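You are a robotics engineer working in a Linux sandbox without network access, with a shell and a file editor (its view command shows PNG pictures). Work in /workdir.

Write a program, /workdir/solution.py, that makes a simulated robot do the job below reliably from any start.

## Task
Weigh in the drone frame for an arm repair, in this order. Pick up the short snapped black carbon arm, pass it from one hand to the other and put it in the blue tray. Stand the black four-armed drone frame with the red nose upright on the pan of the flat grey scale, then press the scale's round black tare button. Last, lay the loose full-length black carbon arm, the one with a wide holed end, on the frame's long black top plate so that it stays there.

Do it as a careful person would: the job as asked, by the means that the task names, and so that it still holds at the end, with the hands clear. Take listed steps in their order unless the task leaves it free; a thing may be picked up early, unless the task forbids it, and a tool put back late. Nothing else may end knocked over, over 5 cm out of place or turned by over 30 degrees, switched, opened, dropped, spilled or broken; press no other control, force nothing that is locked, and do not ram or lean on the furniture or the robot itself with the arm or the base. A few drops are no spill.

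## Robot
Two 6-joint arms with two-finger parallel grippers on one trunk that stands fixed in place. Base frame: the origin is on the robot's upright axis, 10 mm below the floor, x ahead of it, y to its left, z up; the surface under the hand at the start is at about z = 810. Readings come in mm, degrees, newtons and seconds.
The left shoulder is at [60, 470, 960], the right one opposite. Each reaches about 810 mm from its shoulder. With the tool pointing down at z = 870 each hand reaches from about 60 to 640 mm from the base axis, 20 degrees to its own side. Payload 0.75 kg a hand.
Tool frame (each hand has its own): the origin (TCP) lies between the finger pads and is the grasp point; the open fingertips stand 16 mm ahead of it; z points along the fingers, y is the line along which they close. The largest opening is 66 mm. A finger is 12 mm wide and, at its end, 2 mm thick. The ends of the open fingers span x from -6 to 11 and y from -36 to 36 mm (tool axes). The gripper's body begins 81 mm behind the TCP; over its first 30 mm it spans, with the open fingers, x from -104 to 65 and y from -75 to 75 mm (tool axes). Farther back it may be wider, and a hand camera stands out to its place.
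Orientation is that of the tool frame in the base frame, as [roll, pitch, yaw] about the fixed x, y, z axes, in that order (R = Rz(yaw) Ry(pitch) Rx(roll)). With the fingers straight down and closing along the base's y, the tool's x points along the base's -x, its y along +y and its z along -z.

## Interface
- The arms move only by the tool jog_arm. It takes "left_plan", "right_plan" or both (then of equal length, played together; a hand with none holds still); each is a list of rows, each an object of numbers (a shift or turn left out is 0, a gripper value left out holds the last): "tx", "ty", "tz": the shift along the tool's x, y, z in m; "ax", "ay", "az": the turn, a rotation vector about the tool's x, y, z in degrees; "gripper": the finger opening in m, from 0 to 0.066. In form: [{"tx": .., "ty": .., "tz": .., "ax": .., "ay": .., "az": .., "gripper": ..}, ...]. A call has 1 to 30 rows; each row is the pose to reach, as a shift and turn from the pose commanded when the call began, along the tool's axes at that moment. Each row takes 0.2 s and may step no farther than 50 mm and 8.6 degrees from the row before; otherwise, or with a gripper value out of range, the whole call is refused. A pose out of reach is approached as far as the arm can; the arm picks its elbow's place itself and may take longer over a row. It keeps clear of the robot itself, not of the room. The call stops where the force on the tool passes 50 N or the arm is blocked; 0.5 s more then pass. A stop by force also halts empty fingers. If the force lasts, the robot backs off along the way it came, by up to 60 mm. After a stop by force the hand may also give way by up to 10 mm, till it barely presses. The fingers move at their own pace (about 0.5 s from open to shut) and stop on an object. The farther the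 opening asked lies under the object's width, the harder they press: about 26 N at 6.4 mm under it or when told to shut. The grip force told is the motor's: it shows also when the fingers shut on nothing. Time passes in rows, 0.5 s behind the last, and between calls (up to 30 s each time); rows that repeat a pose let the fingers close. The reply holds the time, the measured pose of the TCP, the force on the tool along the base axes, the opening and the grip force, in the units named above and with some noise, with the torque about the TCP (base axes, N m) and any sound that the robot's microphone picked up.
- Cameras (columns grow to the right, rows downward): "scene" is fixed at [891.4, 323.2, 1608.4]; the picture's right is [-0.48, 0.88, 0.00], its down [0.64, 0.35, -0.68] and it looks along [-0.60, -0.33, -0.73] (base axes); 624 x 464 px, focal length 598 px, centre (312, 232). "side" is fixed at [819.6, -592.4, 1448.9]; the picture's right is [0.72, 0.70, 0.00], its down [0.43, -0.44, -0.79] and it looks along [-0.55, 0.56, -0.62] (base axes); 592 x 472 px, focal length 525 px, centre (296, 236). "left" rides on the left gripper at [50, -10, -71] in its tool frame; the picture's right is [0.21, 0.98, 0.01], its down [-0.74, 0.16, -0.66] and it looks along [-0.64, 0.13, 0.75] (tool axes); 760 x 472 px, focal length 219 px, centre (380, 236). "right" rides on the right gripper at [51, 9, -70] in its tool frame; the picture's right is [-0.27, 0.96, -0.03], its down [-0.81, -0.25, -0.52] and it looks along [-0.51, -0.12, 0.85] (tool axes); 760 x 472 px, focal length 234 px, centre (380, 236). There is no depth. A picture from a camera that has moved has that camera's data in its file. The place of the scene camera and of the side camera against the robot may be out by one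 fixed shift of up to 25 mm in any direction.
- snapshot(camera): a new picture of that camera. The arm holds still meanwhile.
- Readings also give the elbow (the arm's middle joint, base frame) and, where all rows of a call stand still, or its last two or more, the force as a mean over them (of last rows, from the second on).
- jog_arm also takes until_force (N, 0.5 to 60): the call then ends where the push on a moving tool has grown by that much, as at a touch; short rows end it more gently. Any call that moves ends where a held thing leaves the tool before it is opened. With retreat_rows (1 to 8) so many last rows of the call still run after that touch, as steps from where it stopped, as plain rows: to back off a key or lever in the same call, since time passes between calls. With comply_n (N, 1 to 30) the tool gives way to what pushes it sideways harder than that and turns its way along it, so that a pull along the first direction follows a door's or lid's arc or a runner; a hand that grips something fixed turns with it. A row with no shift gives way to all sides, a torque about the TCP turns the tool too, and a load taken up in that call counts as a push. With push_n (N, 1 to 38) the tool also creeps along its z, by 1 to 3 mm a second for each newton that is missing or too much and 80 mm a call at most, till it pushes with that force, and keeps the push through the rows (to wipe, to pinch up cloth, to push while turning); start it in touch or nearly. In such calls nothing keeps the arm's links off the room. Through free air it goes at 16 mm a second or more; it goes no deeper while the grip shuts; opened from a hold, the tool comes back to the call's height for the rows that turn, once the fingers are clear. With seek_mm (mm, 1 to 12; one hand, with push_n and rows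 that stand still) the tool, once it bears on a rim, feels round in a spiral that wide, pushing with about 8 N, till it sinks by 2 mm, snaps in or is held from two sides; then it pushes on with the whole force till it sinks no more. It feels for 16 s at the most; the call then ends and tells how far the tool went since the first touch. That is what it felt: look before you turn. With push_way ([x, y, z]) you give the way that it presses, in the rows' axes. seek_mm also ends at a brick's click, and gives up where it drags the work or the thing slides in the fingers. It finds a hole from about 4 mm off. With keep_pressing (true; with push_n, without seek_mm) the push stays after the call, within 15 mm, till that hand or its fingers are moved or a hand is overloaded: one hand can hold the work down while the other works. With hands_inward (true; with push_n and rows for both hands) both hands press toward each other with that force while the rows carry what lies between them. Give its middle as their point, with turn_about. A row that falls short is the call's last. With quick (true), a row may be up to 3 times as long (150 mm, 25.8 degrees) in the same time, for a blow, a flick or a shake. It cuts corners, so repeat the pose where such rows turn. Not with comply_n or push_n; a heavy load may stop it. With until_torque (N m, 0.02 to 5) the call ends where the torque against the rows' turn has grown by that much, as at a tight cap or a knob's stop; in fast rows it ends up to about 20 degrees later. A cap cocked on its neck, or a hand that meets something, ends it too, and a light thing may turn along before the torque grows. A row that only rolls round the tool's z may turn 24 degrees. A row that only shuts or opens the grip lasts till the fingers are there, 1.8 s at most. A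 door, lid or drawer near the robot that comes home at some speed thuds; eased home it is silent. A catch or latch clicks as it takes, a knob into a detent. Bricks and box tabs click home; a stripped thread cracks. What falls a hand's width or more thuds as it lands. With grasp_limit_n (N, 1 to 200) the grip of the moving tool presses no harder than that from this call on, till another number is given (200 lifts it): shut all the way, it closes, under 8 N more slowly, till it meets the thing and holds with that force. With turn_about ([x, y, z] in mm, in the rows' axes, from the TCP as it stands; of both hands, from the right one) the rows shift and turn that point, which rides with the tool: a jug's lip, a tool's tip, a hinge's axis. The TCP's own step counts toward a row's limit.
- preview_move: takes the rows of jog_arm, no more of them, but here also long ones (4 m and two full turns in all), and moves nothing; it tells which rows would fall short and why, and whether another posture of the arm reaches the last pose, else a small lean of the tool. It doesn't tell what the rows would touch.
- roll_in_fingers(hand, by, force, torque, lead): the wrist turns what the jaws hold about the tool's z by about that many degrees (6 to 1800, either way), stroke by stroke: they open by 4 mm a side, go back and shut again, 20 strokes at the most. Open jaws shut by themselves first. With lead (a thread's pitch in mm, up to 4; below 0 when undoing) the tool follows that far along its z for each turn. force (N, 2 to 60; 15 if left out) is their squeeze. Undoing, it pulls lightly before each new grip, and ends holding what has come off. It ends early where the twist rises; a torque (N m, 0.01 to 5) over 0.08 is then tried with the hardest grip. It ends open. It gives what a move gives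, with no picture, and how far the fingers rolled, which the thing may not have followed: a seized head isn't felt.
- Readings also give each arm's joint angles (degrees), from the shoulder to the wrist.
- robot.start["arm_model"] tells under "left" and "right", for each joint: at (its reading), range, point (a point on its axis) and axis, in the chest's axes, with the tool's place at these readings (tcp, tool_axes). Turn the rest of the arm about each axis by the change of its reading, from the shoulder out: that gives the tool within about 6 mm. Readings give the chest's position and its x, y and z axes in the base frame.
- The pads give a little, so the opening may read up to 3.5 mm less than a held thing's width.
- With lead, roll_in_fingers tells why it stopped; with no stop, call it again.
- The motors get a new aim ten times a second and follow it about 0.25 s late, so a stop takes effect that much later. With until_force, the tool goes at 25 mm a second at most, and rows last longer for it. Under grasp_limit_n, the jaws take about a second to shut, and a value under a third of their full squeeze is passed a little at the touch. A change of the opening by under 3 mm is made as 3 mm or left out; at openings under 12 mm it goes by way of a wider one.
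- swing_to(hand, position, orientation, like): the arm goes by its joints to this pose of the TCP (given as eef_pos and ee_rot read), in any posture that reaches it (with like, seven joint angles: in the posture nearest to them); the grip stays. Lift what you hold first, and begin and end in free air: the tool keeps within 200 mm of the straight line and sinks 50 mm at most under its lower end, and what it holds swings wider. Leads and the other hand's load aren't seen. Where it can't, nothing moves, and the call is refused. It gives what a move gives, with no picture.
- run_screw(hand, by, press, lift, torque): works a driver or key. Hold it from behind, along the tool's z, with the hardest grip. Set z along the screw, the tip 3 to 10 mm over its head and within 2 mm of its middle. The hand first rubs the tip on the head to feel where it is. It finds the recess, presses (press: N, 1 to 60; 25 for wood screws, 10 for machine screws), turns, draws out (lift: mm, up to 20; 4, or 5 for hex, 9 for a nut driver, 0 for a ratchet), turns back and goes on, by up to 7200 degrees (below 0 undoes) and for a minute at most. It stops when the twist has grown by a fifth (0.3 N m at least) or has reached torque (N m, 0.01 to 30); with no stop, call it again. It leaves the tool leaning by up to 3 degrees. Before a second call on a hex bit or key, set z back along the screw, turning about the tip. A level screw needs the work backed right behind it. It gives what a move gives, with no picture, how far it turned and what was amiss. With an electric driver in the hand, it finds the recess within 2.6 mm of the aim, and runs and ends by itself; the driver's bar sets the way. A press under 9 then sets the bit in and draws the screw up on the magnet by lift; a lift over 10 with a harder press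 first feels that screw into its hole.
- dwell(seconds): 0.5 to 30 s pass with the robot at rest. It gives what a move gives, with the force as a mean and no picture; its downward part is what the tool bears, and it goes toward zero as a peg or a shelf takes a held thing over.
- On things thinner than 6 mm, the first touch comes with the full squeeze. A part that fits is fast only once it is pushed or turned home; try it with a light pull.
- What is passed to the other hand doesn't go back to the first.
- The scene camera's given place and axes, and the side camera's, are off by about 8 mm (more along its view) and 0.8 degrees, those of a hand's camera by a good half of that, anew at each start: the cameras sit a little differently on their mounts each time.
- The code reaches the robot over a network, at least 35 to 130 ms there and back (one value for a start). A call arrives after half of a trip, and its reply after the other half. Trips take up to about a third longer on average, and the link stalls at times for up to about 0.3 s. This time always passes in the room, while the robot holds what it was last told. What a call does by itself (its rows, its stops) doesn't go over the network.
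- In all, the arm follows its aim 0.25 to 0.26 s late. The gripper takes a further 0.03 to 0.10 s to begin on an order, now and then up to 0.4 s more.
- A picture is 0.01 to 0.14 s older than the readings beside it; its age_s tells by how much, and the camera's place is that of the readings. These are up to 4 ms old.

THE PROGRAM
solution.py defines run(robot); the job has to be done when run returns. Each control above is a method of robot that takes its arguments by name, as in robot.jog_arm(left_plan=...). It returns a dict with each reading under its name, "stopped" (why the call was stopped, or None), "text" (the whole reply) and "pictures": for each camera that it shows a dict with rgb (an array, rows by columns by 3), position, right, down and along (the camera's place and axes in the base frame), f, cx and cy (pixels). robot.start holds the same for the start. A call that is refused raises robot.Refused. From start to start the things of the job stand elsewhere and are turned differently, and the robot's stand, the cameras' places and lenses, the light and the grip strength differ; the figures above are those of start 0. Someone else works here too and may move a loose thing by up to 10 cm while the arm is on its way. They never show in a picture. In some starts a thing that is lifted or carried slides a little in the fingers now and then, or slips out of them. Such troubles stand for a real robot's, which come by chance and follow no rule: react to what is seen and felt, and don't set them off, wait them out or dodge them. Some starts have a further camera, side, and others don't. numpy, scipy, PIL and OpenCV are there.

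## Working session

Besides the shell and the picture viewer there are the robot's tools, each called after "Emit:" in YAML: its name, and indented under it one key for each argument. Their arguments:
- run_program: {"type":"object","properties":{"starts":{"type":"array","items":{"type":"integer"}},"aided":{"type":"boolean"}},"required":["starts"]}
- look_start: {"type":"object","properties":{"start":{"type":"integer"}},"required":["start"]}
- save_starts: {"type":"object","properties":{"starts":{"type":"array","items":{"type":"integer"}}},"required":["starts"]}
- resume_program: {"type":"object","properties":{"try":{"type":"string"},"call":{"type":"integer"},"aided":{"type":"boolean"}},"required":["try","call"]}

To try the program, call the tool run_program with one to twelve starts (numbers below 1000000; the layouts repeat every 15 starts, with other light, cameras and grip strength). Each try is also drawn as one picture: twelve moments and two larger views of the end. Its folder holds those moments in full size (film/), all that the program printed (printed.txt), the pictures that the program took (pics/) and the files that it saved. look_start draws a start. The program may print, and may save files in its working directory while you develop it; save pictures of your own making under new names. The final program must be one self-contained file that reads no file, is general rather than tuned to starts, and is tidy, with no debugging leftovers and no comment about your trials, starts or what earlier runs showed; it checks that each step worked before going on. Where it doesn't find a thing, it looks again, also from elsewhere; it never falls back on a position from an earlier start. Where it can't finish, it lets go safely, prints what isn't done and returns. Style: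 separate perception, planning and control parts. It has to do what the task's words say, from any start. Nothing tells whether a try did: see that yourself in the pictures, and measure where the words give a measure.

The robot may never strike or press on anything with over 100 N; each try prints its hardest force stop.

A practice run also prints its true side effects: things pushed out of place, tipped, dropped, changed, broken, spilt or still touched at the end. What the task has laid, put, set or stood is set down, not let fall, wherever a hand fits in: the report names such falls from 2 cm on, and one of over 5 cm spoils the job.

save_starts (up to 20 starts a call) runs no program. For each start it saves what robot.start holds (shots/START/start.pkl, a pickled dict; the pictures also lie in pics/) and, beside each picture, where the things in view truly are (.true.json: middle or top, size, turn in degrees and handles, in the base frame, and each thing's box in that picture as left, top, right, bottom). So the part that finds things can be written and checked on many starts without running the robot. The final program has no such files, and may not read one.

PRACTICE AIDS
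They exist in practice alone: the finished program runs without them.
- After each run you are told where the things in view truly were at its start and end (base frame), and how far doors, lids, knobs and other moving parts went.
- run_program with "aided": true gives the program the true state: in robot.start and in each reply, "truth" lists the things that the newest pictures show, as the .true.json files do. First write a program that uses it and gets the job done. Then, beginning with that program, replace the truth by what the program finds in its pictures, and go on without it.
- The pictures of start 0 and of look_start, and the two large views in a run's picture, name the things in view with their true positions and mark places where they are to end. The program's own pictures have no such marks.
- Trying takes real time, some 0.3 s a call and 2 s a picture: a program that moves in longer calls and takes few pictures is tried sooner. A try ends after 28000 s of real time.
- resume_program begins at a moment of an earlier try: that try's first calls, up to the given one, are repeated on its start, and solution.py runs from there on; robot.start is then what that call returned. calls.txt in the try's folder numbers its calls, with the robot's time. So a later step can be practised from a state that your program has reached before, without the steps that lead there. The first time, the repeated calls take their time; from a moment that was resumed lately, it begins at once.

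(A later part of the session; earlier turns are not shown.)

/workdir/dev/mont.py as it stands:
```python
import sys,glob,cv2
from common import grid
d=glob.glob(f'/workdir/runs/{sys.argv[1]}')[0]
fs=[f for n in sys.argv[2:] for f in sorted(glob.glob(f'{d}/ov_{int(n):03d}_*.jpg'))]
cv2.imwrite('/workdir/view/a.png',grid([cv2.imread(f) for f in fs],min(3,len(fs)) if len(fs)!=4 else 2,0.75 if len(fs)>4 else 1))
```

Emit:
run_program:
  starts: [3012,3013,3014,3000]
  aided: true

```text
start 3012: the program ran to its end; ended at 1128 s after 513 calls; force stops 0; side effects: none; picture: runs/020_start3012/film.png
truly, at the start (base frame, mm): snapped carbon arm middle [358.0, -243.0, 812.0], turned -87.0 degrees; parts tray top [409.0, 412.0, 812.0], turned 31.0 degrees; drone frame middle [600.0, 55.0, 827.0], turned -88.0 degrees; bench scale pan top [374.0, 79.0, 828.0], turned -85.0 degrees; bench scale tare button middle [275.0, 16.0, 829.0], slid to -0.0 (shut 0.0, open 2.0); spare carbon arm middle [438.0, -80.0, 812.0], turned 119.0 degrees; carbon top plate middle [588.0, 55.0, 841.0], turned -88.0 degrees; bench scale middle [356.0, 78.0, 819.0], turned -85.0 degrees; drone battery socket middle [532.0, 49.0, 838.0], turned -88.0 degrees; rear right drone arm middle [567.0, -3.0, 816.0], turned -126.0 degrees; battery checker middle [580.0, -242.0, 823.0], turned -114.0 degrees; rear left drone arm middle [563.0, 111.0, 816.0], turned 130.0 degrees; middle plate with press nuts middle [609.0, 56.0, 821.0], turned -88.0 degrees; parts tray middle [409.0, 412.0, 821.0], turned 31.0 degrees; carbon nose plate middle [655.0, 57.0, 848.0], turned -88.0 degrees; front right drone arm middle [655.0, 0.0, 816.0], turned -50.0 degrees
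truly, at the end (base frame, mm): snapped carbon arm middle [423.0, 412.0, 816.0], turned 31.0 degrees; parts tray top [423.0, 410.0, 812.0], turned 31.0 degrees; drone frame middle [372.0, 80.0, 845.0], turned -84.0 degrees; bench scale pan top [374.0, 79.0, 828.0], turned -85.0 degrees; spare carbon arm middle [361.0, 79.0, 863.0], turned 95.0 degrees; carbon top plate middle [360.0, 79.0, 859.0], turned -84.0 degrees; parts tray middle [423.0, 410.0, 821.0], turned 31.0 degrees; rear left drone arm middle [331.0, 133.0, 834.0], turned 134.0 degrees; front left drone arm middle [420.0, 142.0, 834.0], turned 58.0 degrees; middle plate with press nuts middle [381.0, 81.0, 839.0], turned -84.0 degrees; carbon nose plate middle [427.0, 85.0, 866.0], turned -84.0 degrees; bench scale middle [356.0, 78.0, 819.0], turned -85.0 degrees; red camera guards middle [432.0, 86.0, 847.0], turned -84.0 degrees; flight camera middle [438.0, 87.0, 851.0], turned to 35.0 degrees (shut 5.0, open 50.0); main plug of the large battery middle [576.0, -360.0, 814.0], turned 67.0 degrees; battery checker middle [580.0, -242.0, 823.0], turned -114.0 degrees
truly, parts that move: bench scale tare button slides from 0 (shut) to 2 (open) mm: -0 at the start, -0 to 2 on the way, -0 at the end; crosswise carbon strip end turns from -100 (shut) to 100 (open) degrees: 0 at the start, 0 to 0 on the way, 0 at the end; flight camera turns from 5 (shut) to 50 (open) degrees: 35 at the start, 35 to 35 on the way, 35 at the end; woven carbon strip end turns from -100 (shut) to 100 (open) degrees: -0 at the start, -0 to -0 on the way, -0 at the end; lengthwise carbon strip end turns from -100 (shut) to 100 (open) degrees: -0 at the start, -0 to -0 on the way, -0 at the end; bend tester plunger slides from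 0 (shut) to 39 (open) mm: -0 at the start, -0 to -0 on the way, -0 at the end; tester power button slides from 0 (shut) to 2 (open) mm: -0 at the start, -0 to -0 on the way, -0 at the end
Trouble: the spare arm is nowhere to be seen.
Trouble: the spare arm is nowhere to be seen.
Trouble: the spare arm is nowhere to be seen.
Trouble: the spare arm is nowhere to be seen.
Trouble: the spare arm is nowhere to be seen.
Trouble: the spare arm is nowhere to be seen.
Trouble: the spare arm is nowhere to be seen.
Not done: pass the snapped arm from hand to hand and put it in the tray.
Not done: lay the spare arm on the frame's top plate.

start 3013: the program ran to its end; ended at 186 s after 114 calls; force stops 0; side effects: none; picture: runs/020_start3013/film.png
truly, at the start (base frame, mm): snapped carbon arm middle [341.0, 28.0, 800.0], turned 102.0 degrees; parts tray top [295.0, 445.0, 800.0], turned -87.0 degrees; drone frame middle [633.0, 232.0, 814.0], turned -81.0 degrees; bench scale pan top [411.0, 236.0, 815.0], turned -85.0 degrees; bench scale tare button middle [312.0, 173.0, 816.0], slid to -0.0 (shut 0.0, open 2.0); spare carbon arm middle [458.0, 93.0, 800.0], turned 170.0 degrees; carbon top plate middle [621.0, 229.0, 829.0], turned -81.0 degrees; bench scale middle [393.0, 235.0, 806.0], turned -85.0 degrees; parts tray middle [295.0, 445.0, 808.0], turned -87.0 degrees; battery checker middle [599.0, 5.0, 810.0], turned -124.0 degrees; crosswise carbon strip end middle [498.0, 556.0, 798.0], turned to 0.0 degrees (shut -100.0, open 100.0); drone battery socket middle [566.0, 216.0, 826.0], turned -81.0 degrees; rear right drone arm middle [607.0, 169.0, 803.0], turned -119.0 degrees; crosswise carbon strip middle [547.0, 612.0, 798.0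], turned -131.0 degrees; woven carbon strip end middle [606.0, 563.0, 798.0], turned to -0.0 degrees (shut -100.0, open 100.0); lengthwise carbon strip end middle [635.0, 558.0, 798.0], turned to -0.0 degrees (shut -100.0, open 100.0)
truly, at the end (base frame, mm): snapped carbon arm middle [292.0, 448.0, 804.0], turned -86.0 degrees; parts tray top [295.0, 446.0, 800.0], turned -87.0 degrees; drone frame middle [406.0, 240.0, 832.0], turned -85.0 degrees; bench scale pan top [411.0, 236.0, 815.0], turned -85.0 degrees; bench scale tare button middle [312.0, 172.0, 816.0], slid to -0.0 (shut 0.0, open 2.0); spare carbon arm middle [390.0, 237.0, 850.0], turned 95.0 degrees; carbon top plate middle [393.0, 239.0, 847.0], turned -85.0 degrees; rear left drone arm middle [365.0, 294.0, 821.0], turned 133.0 degrees; drone battery socket middle [338.0, 231.0, 844.0], turned -85.0 degrees; plate screw middle [346.0, 222.0, 845.0], turned -85.0 degrees; parts tray middle [295.0, 446.0, 808.0], turned -87.0 degrees; plate screw middle [456.0, 258.0, 850.0], turned -85.0 degrees; middle plate with press nuts middle [415.0, 241.0, 826.0], turned -85.0 degrees; front left drone arm middle [454.0, 301.0, 821.0], turned 57.0 degrees; carbon nose plate middle [460.0, 245.0, 853.0], turned -85.0 degrees; bench scale middle [393.0, 235.0, 806.0], turned -85.0 degrees
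truly, parts that move: bench scale tare button slides from 0 (shut) to 2 (open) mm: -0 at the start, -0 to 2 on the way, -0 at the end; crosswise carbon strip end turns from -100 (shut) to 100 (open) degrees: 0 at the start, 0 to 0 on the way, 0 at the end; woven carbon strip end turns from -100 (shut) to 100 (open) degrees: -0 at the start, -0 to -0 on the way, -0 at the end; lengthwise carbon strip end turns from -100 (shut) to 100 (open) degrees: -0 at the start, -0 to -0 on the way, -0 at the end; flight camera turns from 5 (shut) to 50 (open) degrees: 35 at the start, 35 to 35 on the way, 35 at the end
The job is done.

start 3014: the program ran to its end; ended at 185 s after 117 calls; force stops 0; side effects: none; picture: runs/020_start3014/film.png
truly, at the start (base frame, mm): snapped carbon arm middle [417.0, -336.0, 800.0], turned -54.0 degrees; parts tray top [337.0, 367.0, 800.0], turned -91.0 degrees; drone frame middle [630.0, 30.0, 814.0], turned -88.0 degrees; bench scale pan top [407.0, 60.0, 815.0], turned -106.0 degrees; bench scale tare button middle [292.0, 36.0, 816.0], slid to -0.0 (shut 0.0, open 2.0); spare carbon arm middle [388.0, -148.0, 800.0], turned -12.0 degrees; carbon top plate middle [617.0, 30.0, 829.0], turned -88.0 degrees; bench scale middle [390.0, 65.0, 806.0], turned -106.0 degrees; battery checker middle [498.0, -220.0, 810.0], turned -80.0 degrees; parts tray middle [337.0, 367.0, 808.0], turned -91.0 degrees; drone battery socket middle [561.0, 24.0, 826.0], turned -88.0 degrees; rear left drone arm middle [592.0, 86.0, 803.0], turned 130.0 degrees; rear right drone arm middle [596.0, -28.0, 803.0], turned -126.0 degrees; middle plate with press nuts middle [639.0, 31.0, 808.0], turned -88.0 degrees; crosswise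 carbon strip end middle [572.0, 353.0, 798.0], turned to 0.0 degrees (shut -100.0, open 100.0); carbon nose plate middle [684.0, 32.0, 835.0], turned -88.0 degrees
truly, at the end (base frame, mm): snapped carbon arm middle [338.0, 369.0, 804.0], turned -90.0 degrees; parts tray top [336.0, 367.0, 800.0], turned -91.0 degrees; drone frame middle [409.0, 62.0, 832.0], turned -106.0 degrees; bench scale pan top [407.0, 60.0, 815.0], turned -106.0 degrees; bench scale tare button middle [292.0, 36.0, 816.0], slid to -0.0 (shut 0.0, open 2.0); spare carbon arm middle [397.0, 62.0, 850.0], turned 74.0 degrees; carbon top plate middle [397.0, 66.0, 847.0], turned -106.0 degrees; parts tray middle [336.0, 367.0, 808.0], turned -91.0 degrees; rear left drone arm middle [390.0, 127.0, 821.0], turned 112.0 degrees; battery checker middle [498.0, -220.0, 810.0], turned -80.0 degrees; drone battery socket middle [342.0, 77.0, 844.0], turned -106.0 degrees; plate screw middle [346.0, 66.0, 845.0], turned -106.0 degrees; crosswise carbon strip end middle [572.0, 353.0, 798.0], turned to 0.0 degrees (shut -100.0, open 100.0); crosswise carbon strip middle [578.0, 428.0, 798.0], turned -95.0 degrees; main plug of the large battery middle [602.0, -385.0, 801.0], turned 66.0 degrees; front left drone arm middle [476.0, 102.0, 821.0], turned 36.0 degrees
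truly, parts that move: bench scale tare button slides from 0 (shut) to 2 (open) mm: -0 at the start, -0 to 2 on the way, -0 at the end; crosswise carbon strip end turns from -100 (shut) to 100 (open) degrees: 0 at the start, 0 to 0 on the way, 0 at the end; woven carbon strip end turns from -100 (shut) to 100 (open) degrees: -0 at the start, -0 to -0 on the way, -0 at the end; lengthwise carbon strip end turns from -100 (shut) to 100 (open) degrees: -0 at the start, -0 to -0 on the way, -0 at the end; flight camera turns from 5 (shut) to 50 (open) degrees: 35 at the start, 35 to 35 on the way, 35 at the end
The job is done.

start 3000: the program ran to its end; ended at 195 s after 114 calls; force stops 0; side effects: none; picture: runs/020_start3000/film.png
truly, at the start (base frame, mm): snapped carbon arm middle [350.0, -341.0, 812.0], turned -14.0 degrees; parts tray top [435.0, 277.0, 812.0], turned 164.0 degrees; drone frame middle [657.0, -129.0, 827.0], turned -94.0 degrees; bench scale pan top [440.0, -76.0, 828.0], turned -103.0 degrees; bench scale tare button middle [326.0, -107.0, 829.0], slid to -0.0 (shut 0.0, open 2.0); spare carbon arm middle [417.0, -196.0, 812.0], turned -4.0 degrees; carbon top plate middle [645.0, -128.0, 841.0], turned -94.0 degrees; bench scale middle [422.0, -72.0, 819.0], turned -103.0 degrees; parts tray middle [435.0, 277.0, 821.0], turned 164.0 degrees; battery checker middle [487.0, -383.0, 823.0], turned -150.0 degrees; drone battery socket middle [588.0, -128.0, 839.0], turned -94.0 degrees; rear left drone arm middle [625.0, -70.0, 816.0], turned 124.0 degrees
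truly, at the end (base frame, mm): snapped carbon arm middle [435.0, 276.0, 816.0], turned 14.0 degrees; parts tray top [436.0, 276.0, 812.0], turned 164.0 degrees; drone frame middle [439.0, -73.0, 845.0], turned -102.0 degrees; bench scale pan top [440.0, -76.0, 828.0], turned -103.0 degrees; bench scale tare button middle [326.0, -107.0, 829.0], slid to -0.0 (shut 0.0, open 2.0); spare carbon arm middle [424.0, -79.0, 863.0], turned 78.0 degrees; carbon top plate middle [427.0, -70.0, 859.0], turned -102.0 degrees; parts tray middle [436.0, 276.0, 821.0], turned 164.0 degrees; battery checker middle [487.0, -383.0, 823.0], turned -150.0 degrees; rear right drone arm middle [391.0, -121.0, 834.0], turned -140.0 degrees; front right drone arm middle [478.0, -140.0, 834.0], turned -64.0 degrees; drone battery socket middle [371.0, -62.0, 857.0], turned -102.0 degrees; middle plate with press nuts middle [447.0, -74.0, 839.0], turned -102.0 degrees; carbon nose plate middle [492.0, -84.0, 866.0], turned -102.0 degrees; bench scale middle [422.0, -72.0, 819.0], turned -103.0 degrees; red camera guards middle [497.0, -85.0, 847.0], turned -102.0 degrees
truly, parts that move: bench scale tare button slides from 0 (shut) to 2 (open) mm: -0 at the start, -0 to 2 on the way, -0 at the end; crosswise carbon strip end turns from -100 (shut) to 100 (open) degrees: 0 at the start, 0 to 0 on the way, 0 at the end; woven carbon strip end turns from -100 (shut) to 100 (open) degrees: -0 at the start, -0 to -0 on the way, -0 at the end; lengthwise carbon strip end turns from -100 (shut) to 100 (open) degrees: -0 at the start, -0 to -0 on the way, -0 at the end; flight camera turns from 5 (shut) to 50 (open) degrees: 35 at the start, 35 to 35 on the way, 35 at the end
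The job is done.
```

```bash
cd /workdir/dev; cat > tt <<'E'
#!/bin/bash
cd /workdir/runs; for d in $@; do echo "== $d"; grep -E "until_force|TOUCH miss" $d/log.txt | sed -E "s/ +#([0-9]+) t[0-9]+ ([rl]) n5 \{'until_force': ([0-9.]+)\} \[ *[-0-9.]+ +[-0-9.]+ +([0-9.]+) *\] F \[ *[-0-9.]+ +[-0-9.]+ +([-0-9.]+) *\] gap [-0-9.]+ [-0-9.]+ ?(T?).*/\4\6/; s/ *TOUCH miss /=> /" | tr '\n' ' ' | sed 's/=> \([-0-9.]*\) /=>\1 | /g'; echo; done
E
chmod +x tt; ./tt '020_*'; grep -vE "^        miss" ../runs/020_start3012/log.txt | sed 's/  */ /g' | cut -c1-150 | sed -n '40,150p'
```

```text
== 020_start3000
827.2T 827.2T =>-2.4 | 828.9T 828.7T =>-0.7 | 867.5T 867.3T =>0.2 | 842.1T =>-0.9 | 827.3T 827.3T =>0.0 | 872.T 871.5T =>-1.2 | 
== 020_start3012
822.9T 822.9T =>-2.1 | 825.2T 825.4T =>-1.3 | 865.1T 864.9T =>0.3 | 848.8T =>0.3 | 829.1T 828.7T =>2.9 | 879.4T 879.1T =>-1.1 | 830.1T 830.4T =>0.5 | 830.2T 830.1T =>0.5 | 829.9T 830.1T =>0.8 | 830.2T 830.4T =>1.0 | 830.T 830.3T =>1.0 | 830.2T 830.1T =>0.5 | 830.T 830.T =>1.2 | 829.8T 829.9T =>0.9 | 829.9T 829.9T =>1.3 | 829.8T 830.T =>0.7 | 
== 020_start3013
811.T 811.T =>0.4 | 808.T 808.2T =>-0.9 | 846.3T 846.2T =>-0.5 | 833.1T =>-0.2 | 815.2T 817.T =>2.4 | 868.3T 868.3T =>-3.1 | 
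== 020_start3014
811.T 811.T =>-1.3 | 817.2T 817.T =>-1.1 | 849.9T 849.9T =>-0.7 | 831.4T =>-0.3 | 815.9T 815.9T =>-0.1 | 867.4T 867.2T =>-0.6 | 
 snapped arm seen (362.1,-121.3,45.1 y-90 t-2,1) [-1.1 -0.3 1.2 0. 1.9 1. ] true [ 356. -124. 856. 862.] -89.0 1
 #22 PIC left: fi 0.71/0 sc 0.96/0.2/1 sp 0.99/0.3/2 sn 0.97/0.7/1
 snapped arm seen (362.2,-121.4,44.7 y-90 t-3,0) [-1.3 -0.3 1.5 0.1 2.2 1.1] true [ 356. -124. 856. 862.] -89.0 1
 #23 t46 l n4 [355.7 -93.5 874.8] F [-11. 18. 3.] gap 10.7 33.9 
 #24 t48 l n7 [356.4 -94.4 874.9] F [-5. 8. 2.] gap 10.7 13.6 
 GRASP snapped arm 13.6
 #25 t50 r n5 [ 354.5 -151.9 869.3] F [-8. -6. 2.] gap 28.7 13.6 
 #26 t52 r n8 [ 355.7 -189.3 931.9] F [ -2. 0. -11.] gap 28.7 13.6 
SET_DOWN snapped arm
 #27 t52 anchor [ 0. -0.4 -0.5]
 #28 t57 r n21 [ 306.5 -352.4 1011.8] F [12. 8. 5.] gap 28.7 13.6 
 #29 t59 r n5 [ 299.5 -372.5 1019.4] F [13. 6. 5.] gap 28.7 13.6 
CARRY snapped arm
 #30 t64 l n21 [413.5 137.3 864.1] F [-23. 17. 0.] gap 28.7 13.6 
 #31 t68 l n21 [393.6 369.8 860.5] F [ 10. -10. 0.] gap 28.7 13.6 
 #32 t70 l n7 [385.5 393.9 859.2] F [10. -9. -2.] gap 28.7 13.6 
 #33 PIC scene: dr 0.98/1.0/0 tr 0.99/0.7/0 sc 0.94/0.8/2 sp 0.98/1.0/0 sn 0.94/0.6/2
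 #34 PIC side: dr 0.98/1.0/0 tr 0.99/0.8/1 sc 0.97/0.3/23 sp 0.96/1.0/1 sn 0.83/0.6/4
 #35 PIC left: dr 0.83/0.9/5 tr 0.94/0.4/4 sn 0.90/0.6/2
 snapped arm seen (425.0,413.7,43.1 y31 t3,1) [-0.9 -0. 0.2 0.1 1.8 0.3] true [418. 413. 851. 861.] 31.0 4
 tray seen (415.7,413.0,-0.5 y-149 t-0,-0) true [409. 412. 810. 832.] 31.0 0
 #36 t74 l n5 [376.2 394.5 838.1] F [ 2. -3. 5.] gap 28.7 13.6 
 #37 t75 l n3 [375.4 395.1 833.1] F [ 1. -2. 5.] gap 28.7 13.6 
 #38 t76 l n5 {'until_force': 4.0} [377.4 394.9 825.2] F [-1. 2. 0.] gap 28.7 13.6 TOUCHED
 #39 t78 l n5 {'until_force': 9.0} [378.7 394.8 825.4] F [ 2. 1. -1.] gap 28.7 13.6 TOUCHED
 TOUCH miss -1.3
 #40 t78 l n1 [377.3 395.9 828.2] F [ 1. -3. -3.] gap 28.7 13.6 
 #41 t81 l n5 [377.3 397.2 828.5] F [ 1. 0. -8.] gap 28.7 31.6 
 #42 t82 l n5 [381.3 393.8 865.2] F [ 2. 1. -9.] gap 28.7 31.6 
 #43 t84 l n6 [350. 374.5 912.3] F [ 1. 2. -11.] gap 28.7 65.5 
 #44 PIC left: dr 0.93/0.7/2 tr 0.98/0.8/19 sn 0.94/1.0/0
 snapped arm seen (415.8,415.1,3.5 y31 t-0,0) true [410. 415. 814. 819.] 31.0 0
 tray seen (417.3,413.0,-0.3 y-149 t0,-0) true [410. 412. 810. 832.] 31.0 0
STAND_FRAME_ON_SCALE
PICK drone frame
APPROACH drone frame
 plan drone frame left cost 5.6 (572.6,54.0,34.9 y-178 t-38,0)
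 #45 t86 anchor [-0.9 0.1 -0.7]
 #46 t91 l n21 [466.6 180.5 929.2] F [-15. 12. -2.] gap 28.7 65.5 
 #47 t94 l n16 [496.3 48.3 939.5] F [-14. 21. -3.] gap 28.7 65.5 
 #48 PIC left: dr 0.97/0.9/5
 drone frame seen (606.2,56.3,-0.0 y2 t-0,0) true [600. 55. 810. 844.] 2.0 0
 #49 t97 l n7 [536.1 50.7 884.7] F [-17. 19. 2.] gap 28.7 65.5 
 #50 PIC left: dr 0.97/0.7/4
 drone frame seen (605.5,56.8,-0.0 y2 t-0,0) true [600. 55. 810. 844.] 2.0 0
 #51 t99 l n5 [562.5 50.5 861.3] F [-19. 20. 1.] gap 28.7 65.5 
 #52 t100 l n3 [563.4 50.3 849.3] F [-15. 17. 2.] gap 28.7 65.5 
 #53 t103 l n12 [565.1 50. 848.1] F [-5. 5. 2.] gap 28.7 41.8 
 GRASP drone frame 41.8
 #54 t105 l n5 [566.7 49.2 885. ] F [ -3. 3. -11.] gap 28.7 41.8 
 #55 PIC left: dr 0.99/0.4/1
 drone frame seen (606.2,55.6,34.5 y3 t0,-0) [ 0.6 -0.1 -0.2 -0.3 -0.3 -0.6] true [602. 53. 846. 881.] 3.0 0
SET_DOWN drone frame
CARRY drone frame
 #56 t106 l n3 [566.9 49.4 896.1] F [ -2. 3. -11.] gap 28.7 41.8 
 #57 t109 l n13 [337.4 76.6 889.7] F [ 7. -18. -5.] gap 28.7 41.8 
 #58 PIC scene: dr 0.97/0.7/2 tr 0.99/0.9/14 sc 0.89/0.6/1 sp 0.99/0.3/0 sn 0.96/1.0/4
 #59 PIC side: dr 0.98/0.8/1 tr 0.99/1.0/11 sc 0.90/0.7/0 sp 0.99/0.3/0 sn 0.99/1.0/1
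 #60 PIC left: dr 0.99/0.4/1 tr 0.99/0.5/1 sc 0.98/0.1/3 sp 0.96/0.8/1 sn 0.99/1.0/2
 drone frame seen (380.2,82.9,42.9 y5 t-0,1) [ 0.5 -0.1 0.1 -0.4 -0.2 -0.6] true [375. 82. 852. 887.] 5.0 1
 scale seen (362.0,79.1,0.1 y4 t-0,0) true [356. 78. 810. 828.] 5.0 0
 #61 t112 l n4 [336. 74.9 873. ] F [ 1. -4. 4.] gap 28.7 41.8 
 #62 t113 l n4 [336.5 74.4 878. ] F [ 7. -15. -7.] gap 28.7 41.8 
 #63 t115 l n4 [336.1 74.3 869.5] F [ 1. -0. 4.] gap 28.7 41.8 
 #64 t116 l n5 {'until_force': 4.0} [336.2 76.5 865.1] F [-1. 6. -3.] gap 28.7 41.8 TOUCHED
 #65 t118 l n5 {'until_force': 9.0} [337.4 74.7 864.9] F [ 1. 3. -1.] gap 28.7 41.8 TOUCHED
 TOUCH miss 0.3
 #66 t118 l n1 [335.9 77.3 865.3] F [-0. 4. -8.] gap 28.7 41.8 
 #67 t120 l n5 [335.7 77.4 865.3] F [-0. 3. -7.] gap 28.7 59.7 
 #68 t122 l n5 [335.2 79. 899.2] F [ -0. 3. -10.] gap 28.7 59.7 
 #69 t124 l n6 [298.4 73.7 947.6] F [ 1. 2. -10.] gap 28.7 65.8 
 #70 PIC left: dr 0.97/0.8/1 tr 0.99/0.9/0 sc 0.98/0.3/1 sp 0.96/1.0/1 sn 0.98/1.0/1
 drone frame seen (378.6,84.1,18.1 y4 t-0,-0) true [374. 83. 828. 862.] 4.0 0
 scale seen (361.9,78.9,0.0 y4 t-0,0) true [356. 78. 810. 828.] 5.0 0
PRESS_TARE_BUTTON
APPROACH scale
 plan scale left cost 0.1 (280.3,16.2,37.2 y64 t-0,-0)
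 #71 t125 anchor [-0.5 -0.3 -2. ]
 #72 t130 l n21 [276.5 28.8 959.5] F [-8. 18. -4.] gap 28.7 65.8 
 #73 t132 l n9 [269.1 12.6 961. ] F [-9. 22. -6.] gap 28.7 65.8 
 #74 PIC left: dr 0.96/0.6/1 sc 0.99/0.5/1 sp 0.98/0.9/1
 scale seen (361.8,78.6,0.0 y4 t-0,0) true [356. 78. 810. 828.] 5.0 0
 #75 t134 l n7 [273.2 11.9 897.7] F [ 3. -5. 6.] gap 28.7 65.8 
 #76 PIC left: dr 0.96/0.6/1 sc 0.99/0.5/1 sp 0.98/0.6/4
 scale seen (361.9,78.4,-0.0 y4 t-0,0) true [356. 78. 810. 828.] 5.0 0
 #77 t136 l n5 [271.2 9.8 863.8] F [ 3. -5. 6.] gap 28.7 0.0 
 #78 t137 l n3 [271.2 9.5 855.8] F [ 2. -4. 6.] gap 28.7 0.0 
 #79 t139 l n5 {'until_force': 8.0} [271.7 8.9 848.8] F [-3. 6. 2.] gap 28.7 0.0 TOUCHED heard: click
 TOUCH miss 0.3
 #80 t141 l n8 [272.3 9.6 926.5] F [-0. 4. -9.] gap 28.7 0.0 
 #81 t143 l n5 [259.6 48.2 925.1] F [ 9. -20. 1.] gap 28.7 66.1 
 #82 PIC left: dr 0.97/0.6/2 sc 0.98/0.6/0 sp 0.99/0.5/7
 scale seen (361.9,78.3,-0.0 y4 t-0,0) true [356. 78. 810. 828.] 5.0 0
 LETTERING 28.5
LAY_SPARE_ARM_ON_FRAME
PICK spare arm
APPROACH spare arm
 plan spare arm right cost 3.0 (442.6,-78.5,18.3 y-61 t-30,0)
 #83 t144 anchor [-0.3 0.2 -2. ]
 #84 t148 l n20 [ 293. 362.1 1014.8] F [ 9. -4. 1.] gap 28.7 66.1 
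 #85 t153 r n21 [ 456.4 -132.6 920. ] F [-21. -12. -2.] gap 65.5 66.1 
 #86 t154 r n3 [ 460.3 -126.1 916.9] F [-21. -13. -3.] gap 65.5 66.1 
 #87 PIC right: dr 0.90/0.9/2 tr 1.00/0.4/1 sp 0.97/1.0/8
 spare arm seen (442.7,-79.5,0.2 y119 t0,0) true [438. -80. 810. 815.] 119.0 0
 #88 t156 r n6 [448.2 -97. 867.2] F [6. 3. 6.] gap 65.5 66.1 
 #89 PIC right: dr 0.91/0.5/1 sp 0.96/1.0/9
 spare arm seen (442.9,-79.4,0.2 y119 t0,0) true [438. -80. 810. 815.] 119.0 0
 #90 t158 r n5 [436.8 -80.2 840.1] F [4. 3. 5.] gap 33.6 66.1 
 #91 t160 r n3 [436.4 -80.6 833.3] F [5. 2. 5.] gap 33.6 66.1 
 #92 t161 r n5 {'until_force': 4.0} [434.6 -81.7 829.1] F [-8. -6. -2.] gap 33.6 66.1 TOUCHED
 #93 t162 r n5 {'until_force': 9.0} [435.1 -80.7 828.7] F [ 3. 3. -1.] gap 33.6 66.1 TOUCHED
```

```bash
cd /workdir/dev; grep -vE "^        miss| t[0-9]+ ([rl] n|anchor)" ../runs/020_start3012/log.txt | sed 's/  */ /g' | cut -c1-150 | awk '/GRASP spare/{f=1} f' | head -75; grep -n "^END" -A6 ../runs/020_start3012/log.txt | cut -c1-260
```

```text
 GRASP spare arm 10.1
 #96 PIC right: sp 0.98/0.5/2
 spare arm seen (440.0,-81.6,33.3 y119 t-2,3) [ 0.6 -0.3 1.5 -0.3 1.9 0.9] true [434. -82. 843. 849.] 119.0 2
SET_DOWN spare arm
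CARRY spare arm
 #99 PIC scene: dr 0.96/0.8/1 tr 0.99/0.9/10 sc 0.91/0.7/2 sn 0.97/1.0/1
 #100 PIC side: dr 0.95/0.6/1 tr 0.99/1.0/6 sc 0.93/0.4/2 sn 0.99/1.0/0
 #101 PIC right: dr 0.94/0.6/1 sc 0.99/0.3/3 sp 0.94/0.2/1
 spare arm seen (367.5,78.1,87.6 y95 t0,-0) [ 0.6 -0.4 1.9 -0.4 2.1 0.9] true [361. 78. 895. 906.] 95.0 3
 drone frame seen (378.9,83.5,17.9 y4 t-0,-0) true [374. 83. 828. 862.] 4.0 0
 TOUCH miss -1.1
 #113 PIC right: dr 0.97/0.6/20 tr* 0.99/1.0/32,0 sc! 0.99/0.4/31 sp 0.94/0.3/3 sn 0.97/1.0/20
 spare arm seen (368.6,82.0,50.4 y94 t-0,-0) true [361. 79. 860. 865.] 95.0 0
 drone frame seen (379.4,83.3,17.8 y4 t-0,-0) true [372. 80. 828. 862.] 6.0 0
 #116 PIC scene: dr* 0.96/1.0/39,0 tr 0.99/0.9/1 sc 0.90/0.6/1 sp 0.98/0.3/2 sn 0.97/1.0/1
 #117 PIC side: dr 0.90/0.6/1 tr 0.99/1.0/2 sc 0.95/0.4/2 sp* 0.95/0.8/9 sn 0.99/1.0/0
LAY_SPARE_ARM_ON_FRAME
PICK spare arm
APPROACH spare arm
 plan spare arm left cost 9.1 (402.4,187.3,34.7 y-179 t15,-7)
 #119 PIC left: dr 0.85/0.5/5 tr 0.95/0.5/4 sc 0.98/0.1/1 sn 0.99/0.6/3
 spare arm NOT SEEN (388.9,185.0,17.8 y3 t0,0) true [361. 79. 860. 865.] 95.0 0
FIND spare arm
 #121 PIC scene: dr 0.95/0.9/1 tr 0.99/0.9/0 sc 0.88/0.5/8 sn 0.97/1.0/1
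 #122 PIC side: dr 0.91/0.5/1 tr 0.99/1.0/1 sc 0.94/0.3/4 sp 0.94/0.8/11 sn 0.99/1.0/0
 plan spare arm left cost 9.5 (390.9,186.8,34.7 y5 t15,7)
 #125 PIC left: dr 0.93/0.7/2 sc 0.95/0.4/4
 spare arm NOT SEEN (388.3,184.9,17.8 y3 t0,0) true [361. 79. 860. 865.] 95.0 0
FIND spare arm
 #128 PIC scene: dr 0.95/0.9/0 tr 0.99/0.9/0 sc 0.87/0.5/6 sn 0.97/1.0/0
 #129 PIC side: dr 0.89/0.5/3 tr 0.99/1.0/1 sc 0.94/0.3/2 sn 0.99/1.0/0
 #131 PIC left: dr 0.91/0.8/3 sc 0.98/0.6/1
 #133 PIC left: dr 0.80/0.8/1 sc 0.98/0.3/4
 #135 PIC left: dr 0.97/0.9/1 sc 0.97/0.7/2 sn* 0.83/0.9/2
 #138 PIC right: dr 0.93/0.7/0 sc 0.87/0.6/7 sn* 0.96/0.9/2242,2
 #140 PIC right: dr 0.98/0.8/1 tr 0.96/0.6/1 sc 0.76/0.4/13 sn 0.96/1.0/8
 #143 PIC left: tr 0.94/0.7/12 sn* 0.93/0.5/250,0
 #145 PIC left: dr 0.99/0.2/1 tr 0.98/0.7/6
 #147 PIC right: dr 0.95/0.5/0 sc 0.96/0.2/7
 #149 PIC right: 
TROUBLE the spare arm is nowhere to be seen
FIND spare arm
 #150 PIC scene: dr 0.95/0.9/0 tr 0.98/0.9/0 sc 0.87/0.5/6
 #151 PIC side: dr 0.93/0.7/1 tr 0.99/1.0/1 sc 0.93/0.3/3 sp 0.94/0.8/9
PUT_SNAPPED_ARM_IN_TRAY
PICK snapped arm
APPROACH snapped arm
 plan snapped arm left cost 2.7 (643.0,391.3,17.0 y-77 t15,0)
 #154 PIC left: tr 0.88/0.3/1
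 snapped arm NOT SEEN (643.4,389.0,-0.0 y103 t-0,0) true [410. 415. 814. 819.] 31.0 0
FIND snapped arm
 #157 PIC scene: dr 0.95/0.9/0 tr 0.99/0.9/0 sc 0.88/0.5/6
 #158 PIC side: dr 0.89/0.5/3 tr 0.99/1.0/1 sc 0.94/0.3/2 sp 0.95/0.8/9
 plan snapped arm left cost 0.1 (413.8,413.4,19.5 y-149 t0,-0)
 #160 PIC left: tr 0.99/0.6/1 sn 0.95/1.0/2
 snapped arm seen (415.7,415.1,3.8 y31 t0,-0) true [410. 415. 814. 819.] 31.0 0
 #162 PIC left: tr 0.95/0.5/1 sn 0.93/1.0/3
 snapped arm seen (415.8,415.3,4.0 y31 t0,-0) true [410. 415. 814. 819.] 31.0 0
 TOUCH miss 0.5
 GRASP snapped arm 12.5
 #169 PIC left: tr 1.00/0.2/0 sn 0.99/0.4/0
 snapped arm seen (415.3,415.7,37.6 y31 t-0,-0) [-1.2 0. -0.3 0.6 -0.2 0.2] true [411. 414. 847. 852.] 31.0 0
SET_DOWN snapped arm
CARRY snapped arm
 #171 PIC scene: dr 0.94/0.6/1 tr 0.99/0.6/28 sn 0.92/0.4/2
 #172 PIC side: dr 0.91/0.3/2 tr 0.99/0.8/16 sc 0.94/0.4/1 sn 0.98/0.4/0
 #173 PIC left: tr 1.00/0.2/0 sn 1.00/0.4/0
 snapped arm seen (416.5,409.3,45.1 y30 t-0,-0) [-1.4 -0.2 -0.6 0.8 0.2 0.4] true [412. 409. 854. 859.] 31.0 1
 tray seen (416.7,413.0,-0.7 y-149 t0,-0) true [412. 412. 810. 832.] 31.0 0
 TOUCH miss 0.5
 #184 PIC left: tr 0.98/0.6/3 sn 0.93/1.0/0
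 snapped arm seen (417.3,417.2,3.3 y31 t0,-0) true [414. 415. 814. 819.] 31.0 0
 tray seen (416.8,413.0,-0.7 y-149 t0,-0) true [414. 411. 810. 832.] 31.0 0
LAY_SPARE_ARM_ON_FRAME
PICK spare arm
968:END bench 814.5 arms [-0.7 -0.   0.1  2.1 -0.2  1.6  3.   0.2  6.2  0. ] [ 0.5  0.5 -0.2 -1.2  1.1 -0.5  8.5  0.   8.1  0.4] sizes [ 0.3 -0.1] [-0.4  0.1] [-0.4 -0.1] [ 0.1 -0.5] [-1.1  1.3]
969-   drone frame (375.5,79.8,18.0 y6 t-0,-0) [372.  80. 828. 862.] 6.0 0
970-   tray (427.5,410.7,-0.5 y-150 t-0,0) [423. 410. 810. 832.] 31.0 0
971-   scale (359.8,77.5,0.9 y4 t-0,0) [356.  78. 810. 828.] 5.0 0
972-   spare arm (386.2,183.6,17.8 y4 t0,1) [361.  79. 860. 865.] 95.0 0
973-   snapped arm (678.2,386.9,0.0 y-79 t-0,-0) [423. 412. 814. 819.] 31.0 0
```

```bash
cd /workdir/dev; python3 mont.py 020_start3012 117 135 138 143
```

```text
(no output)
```

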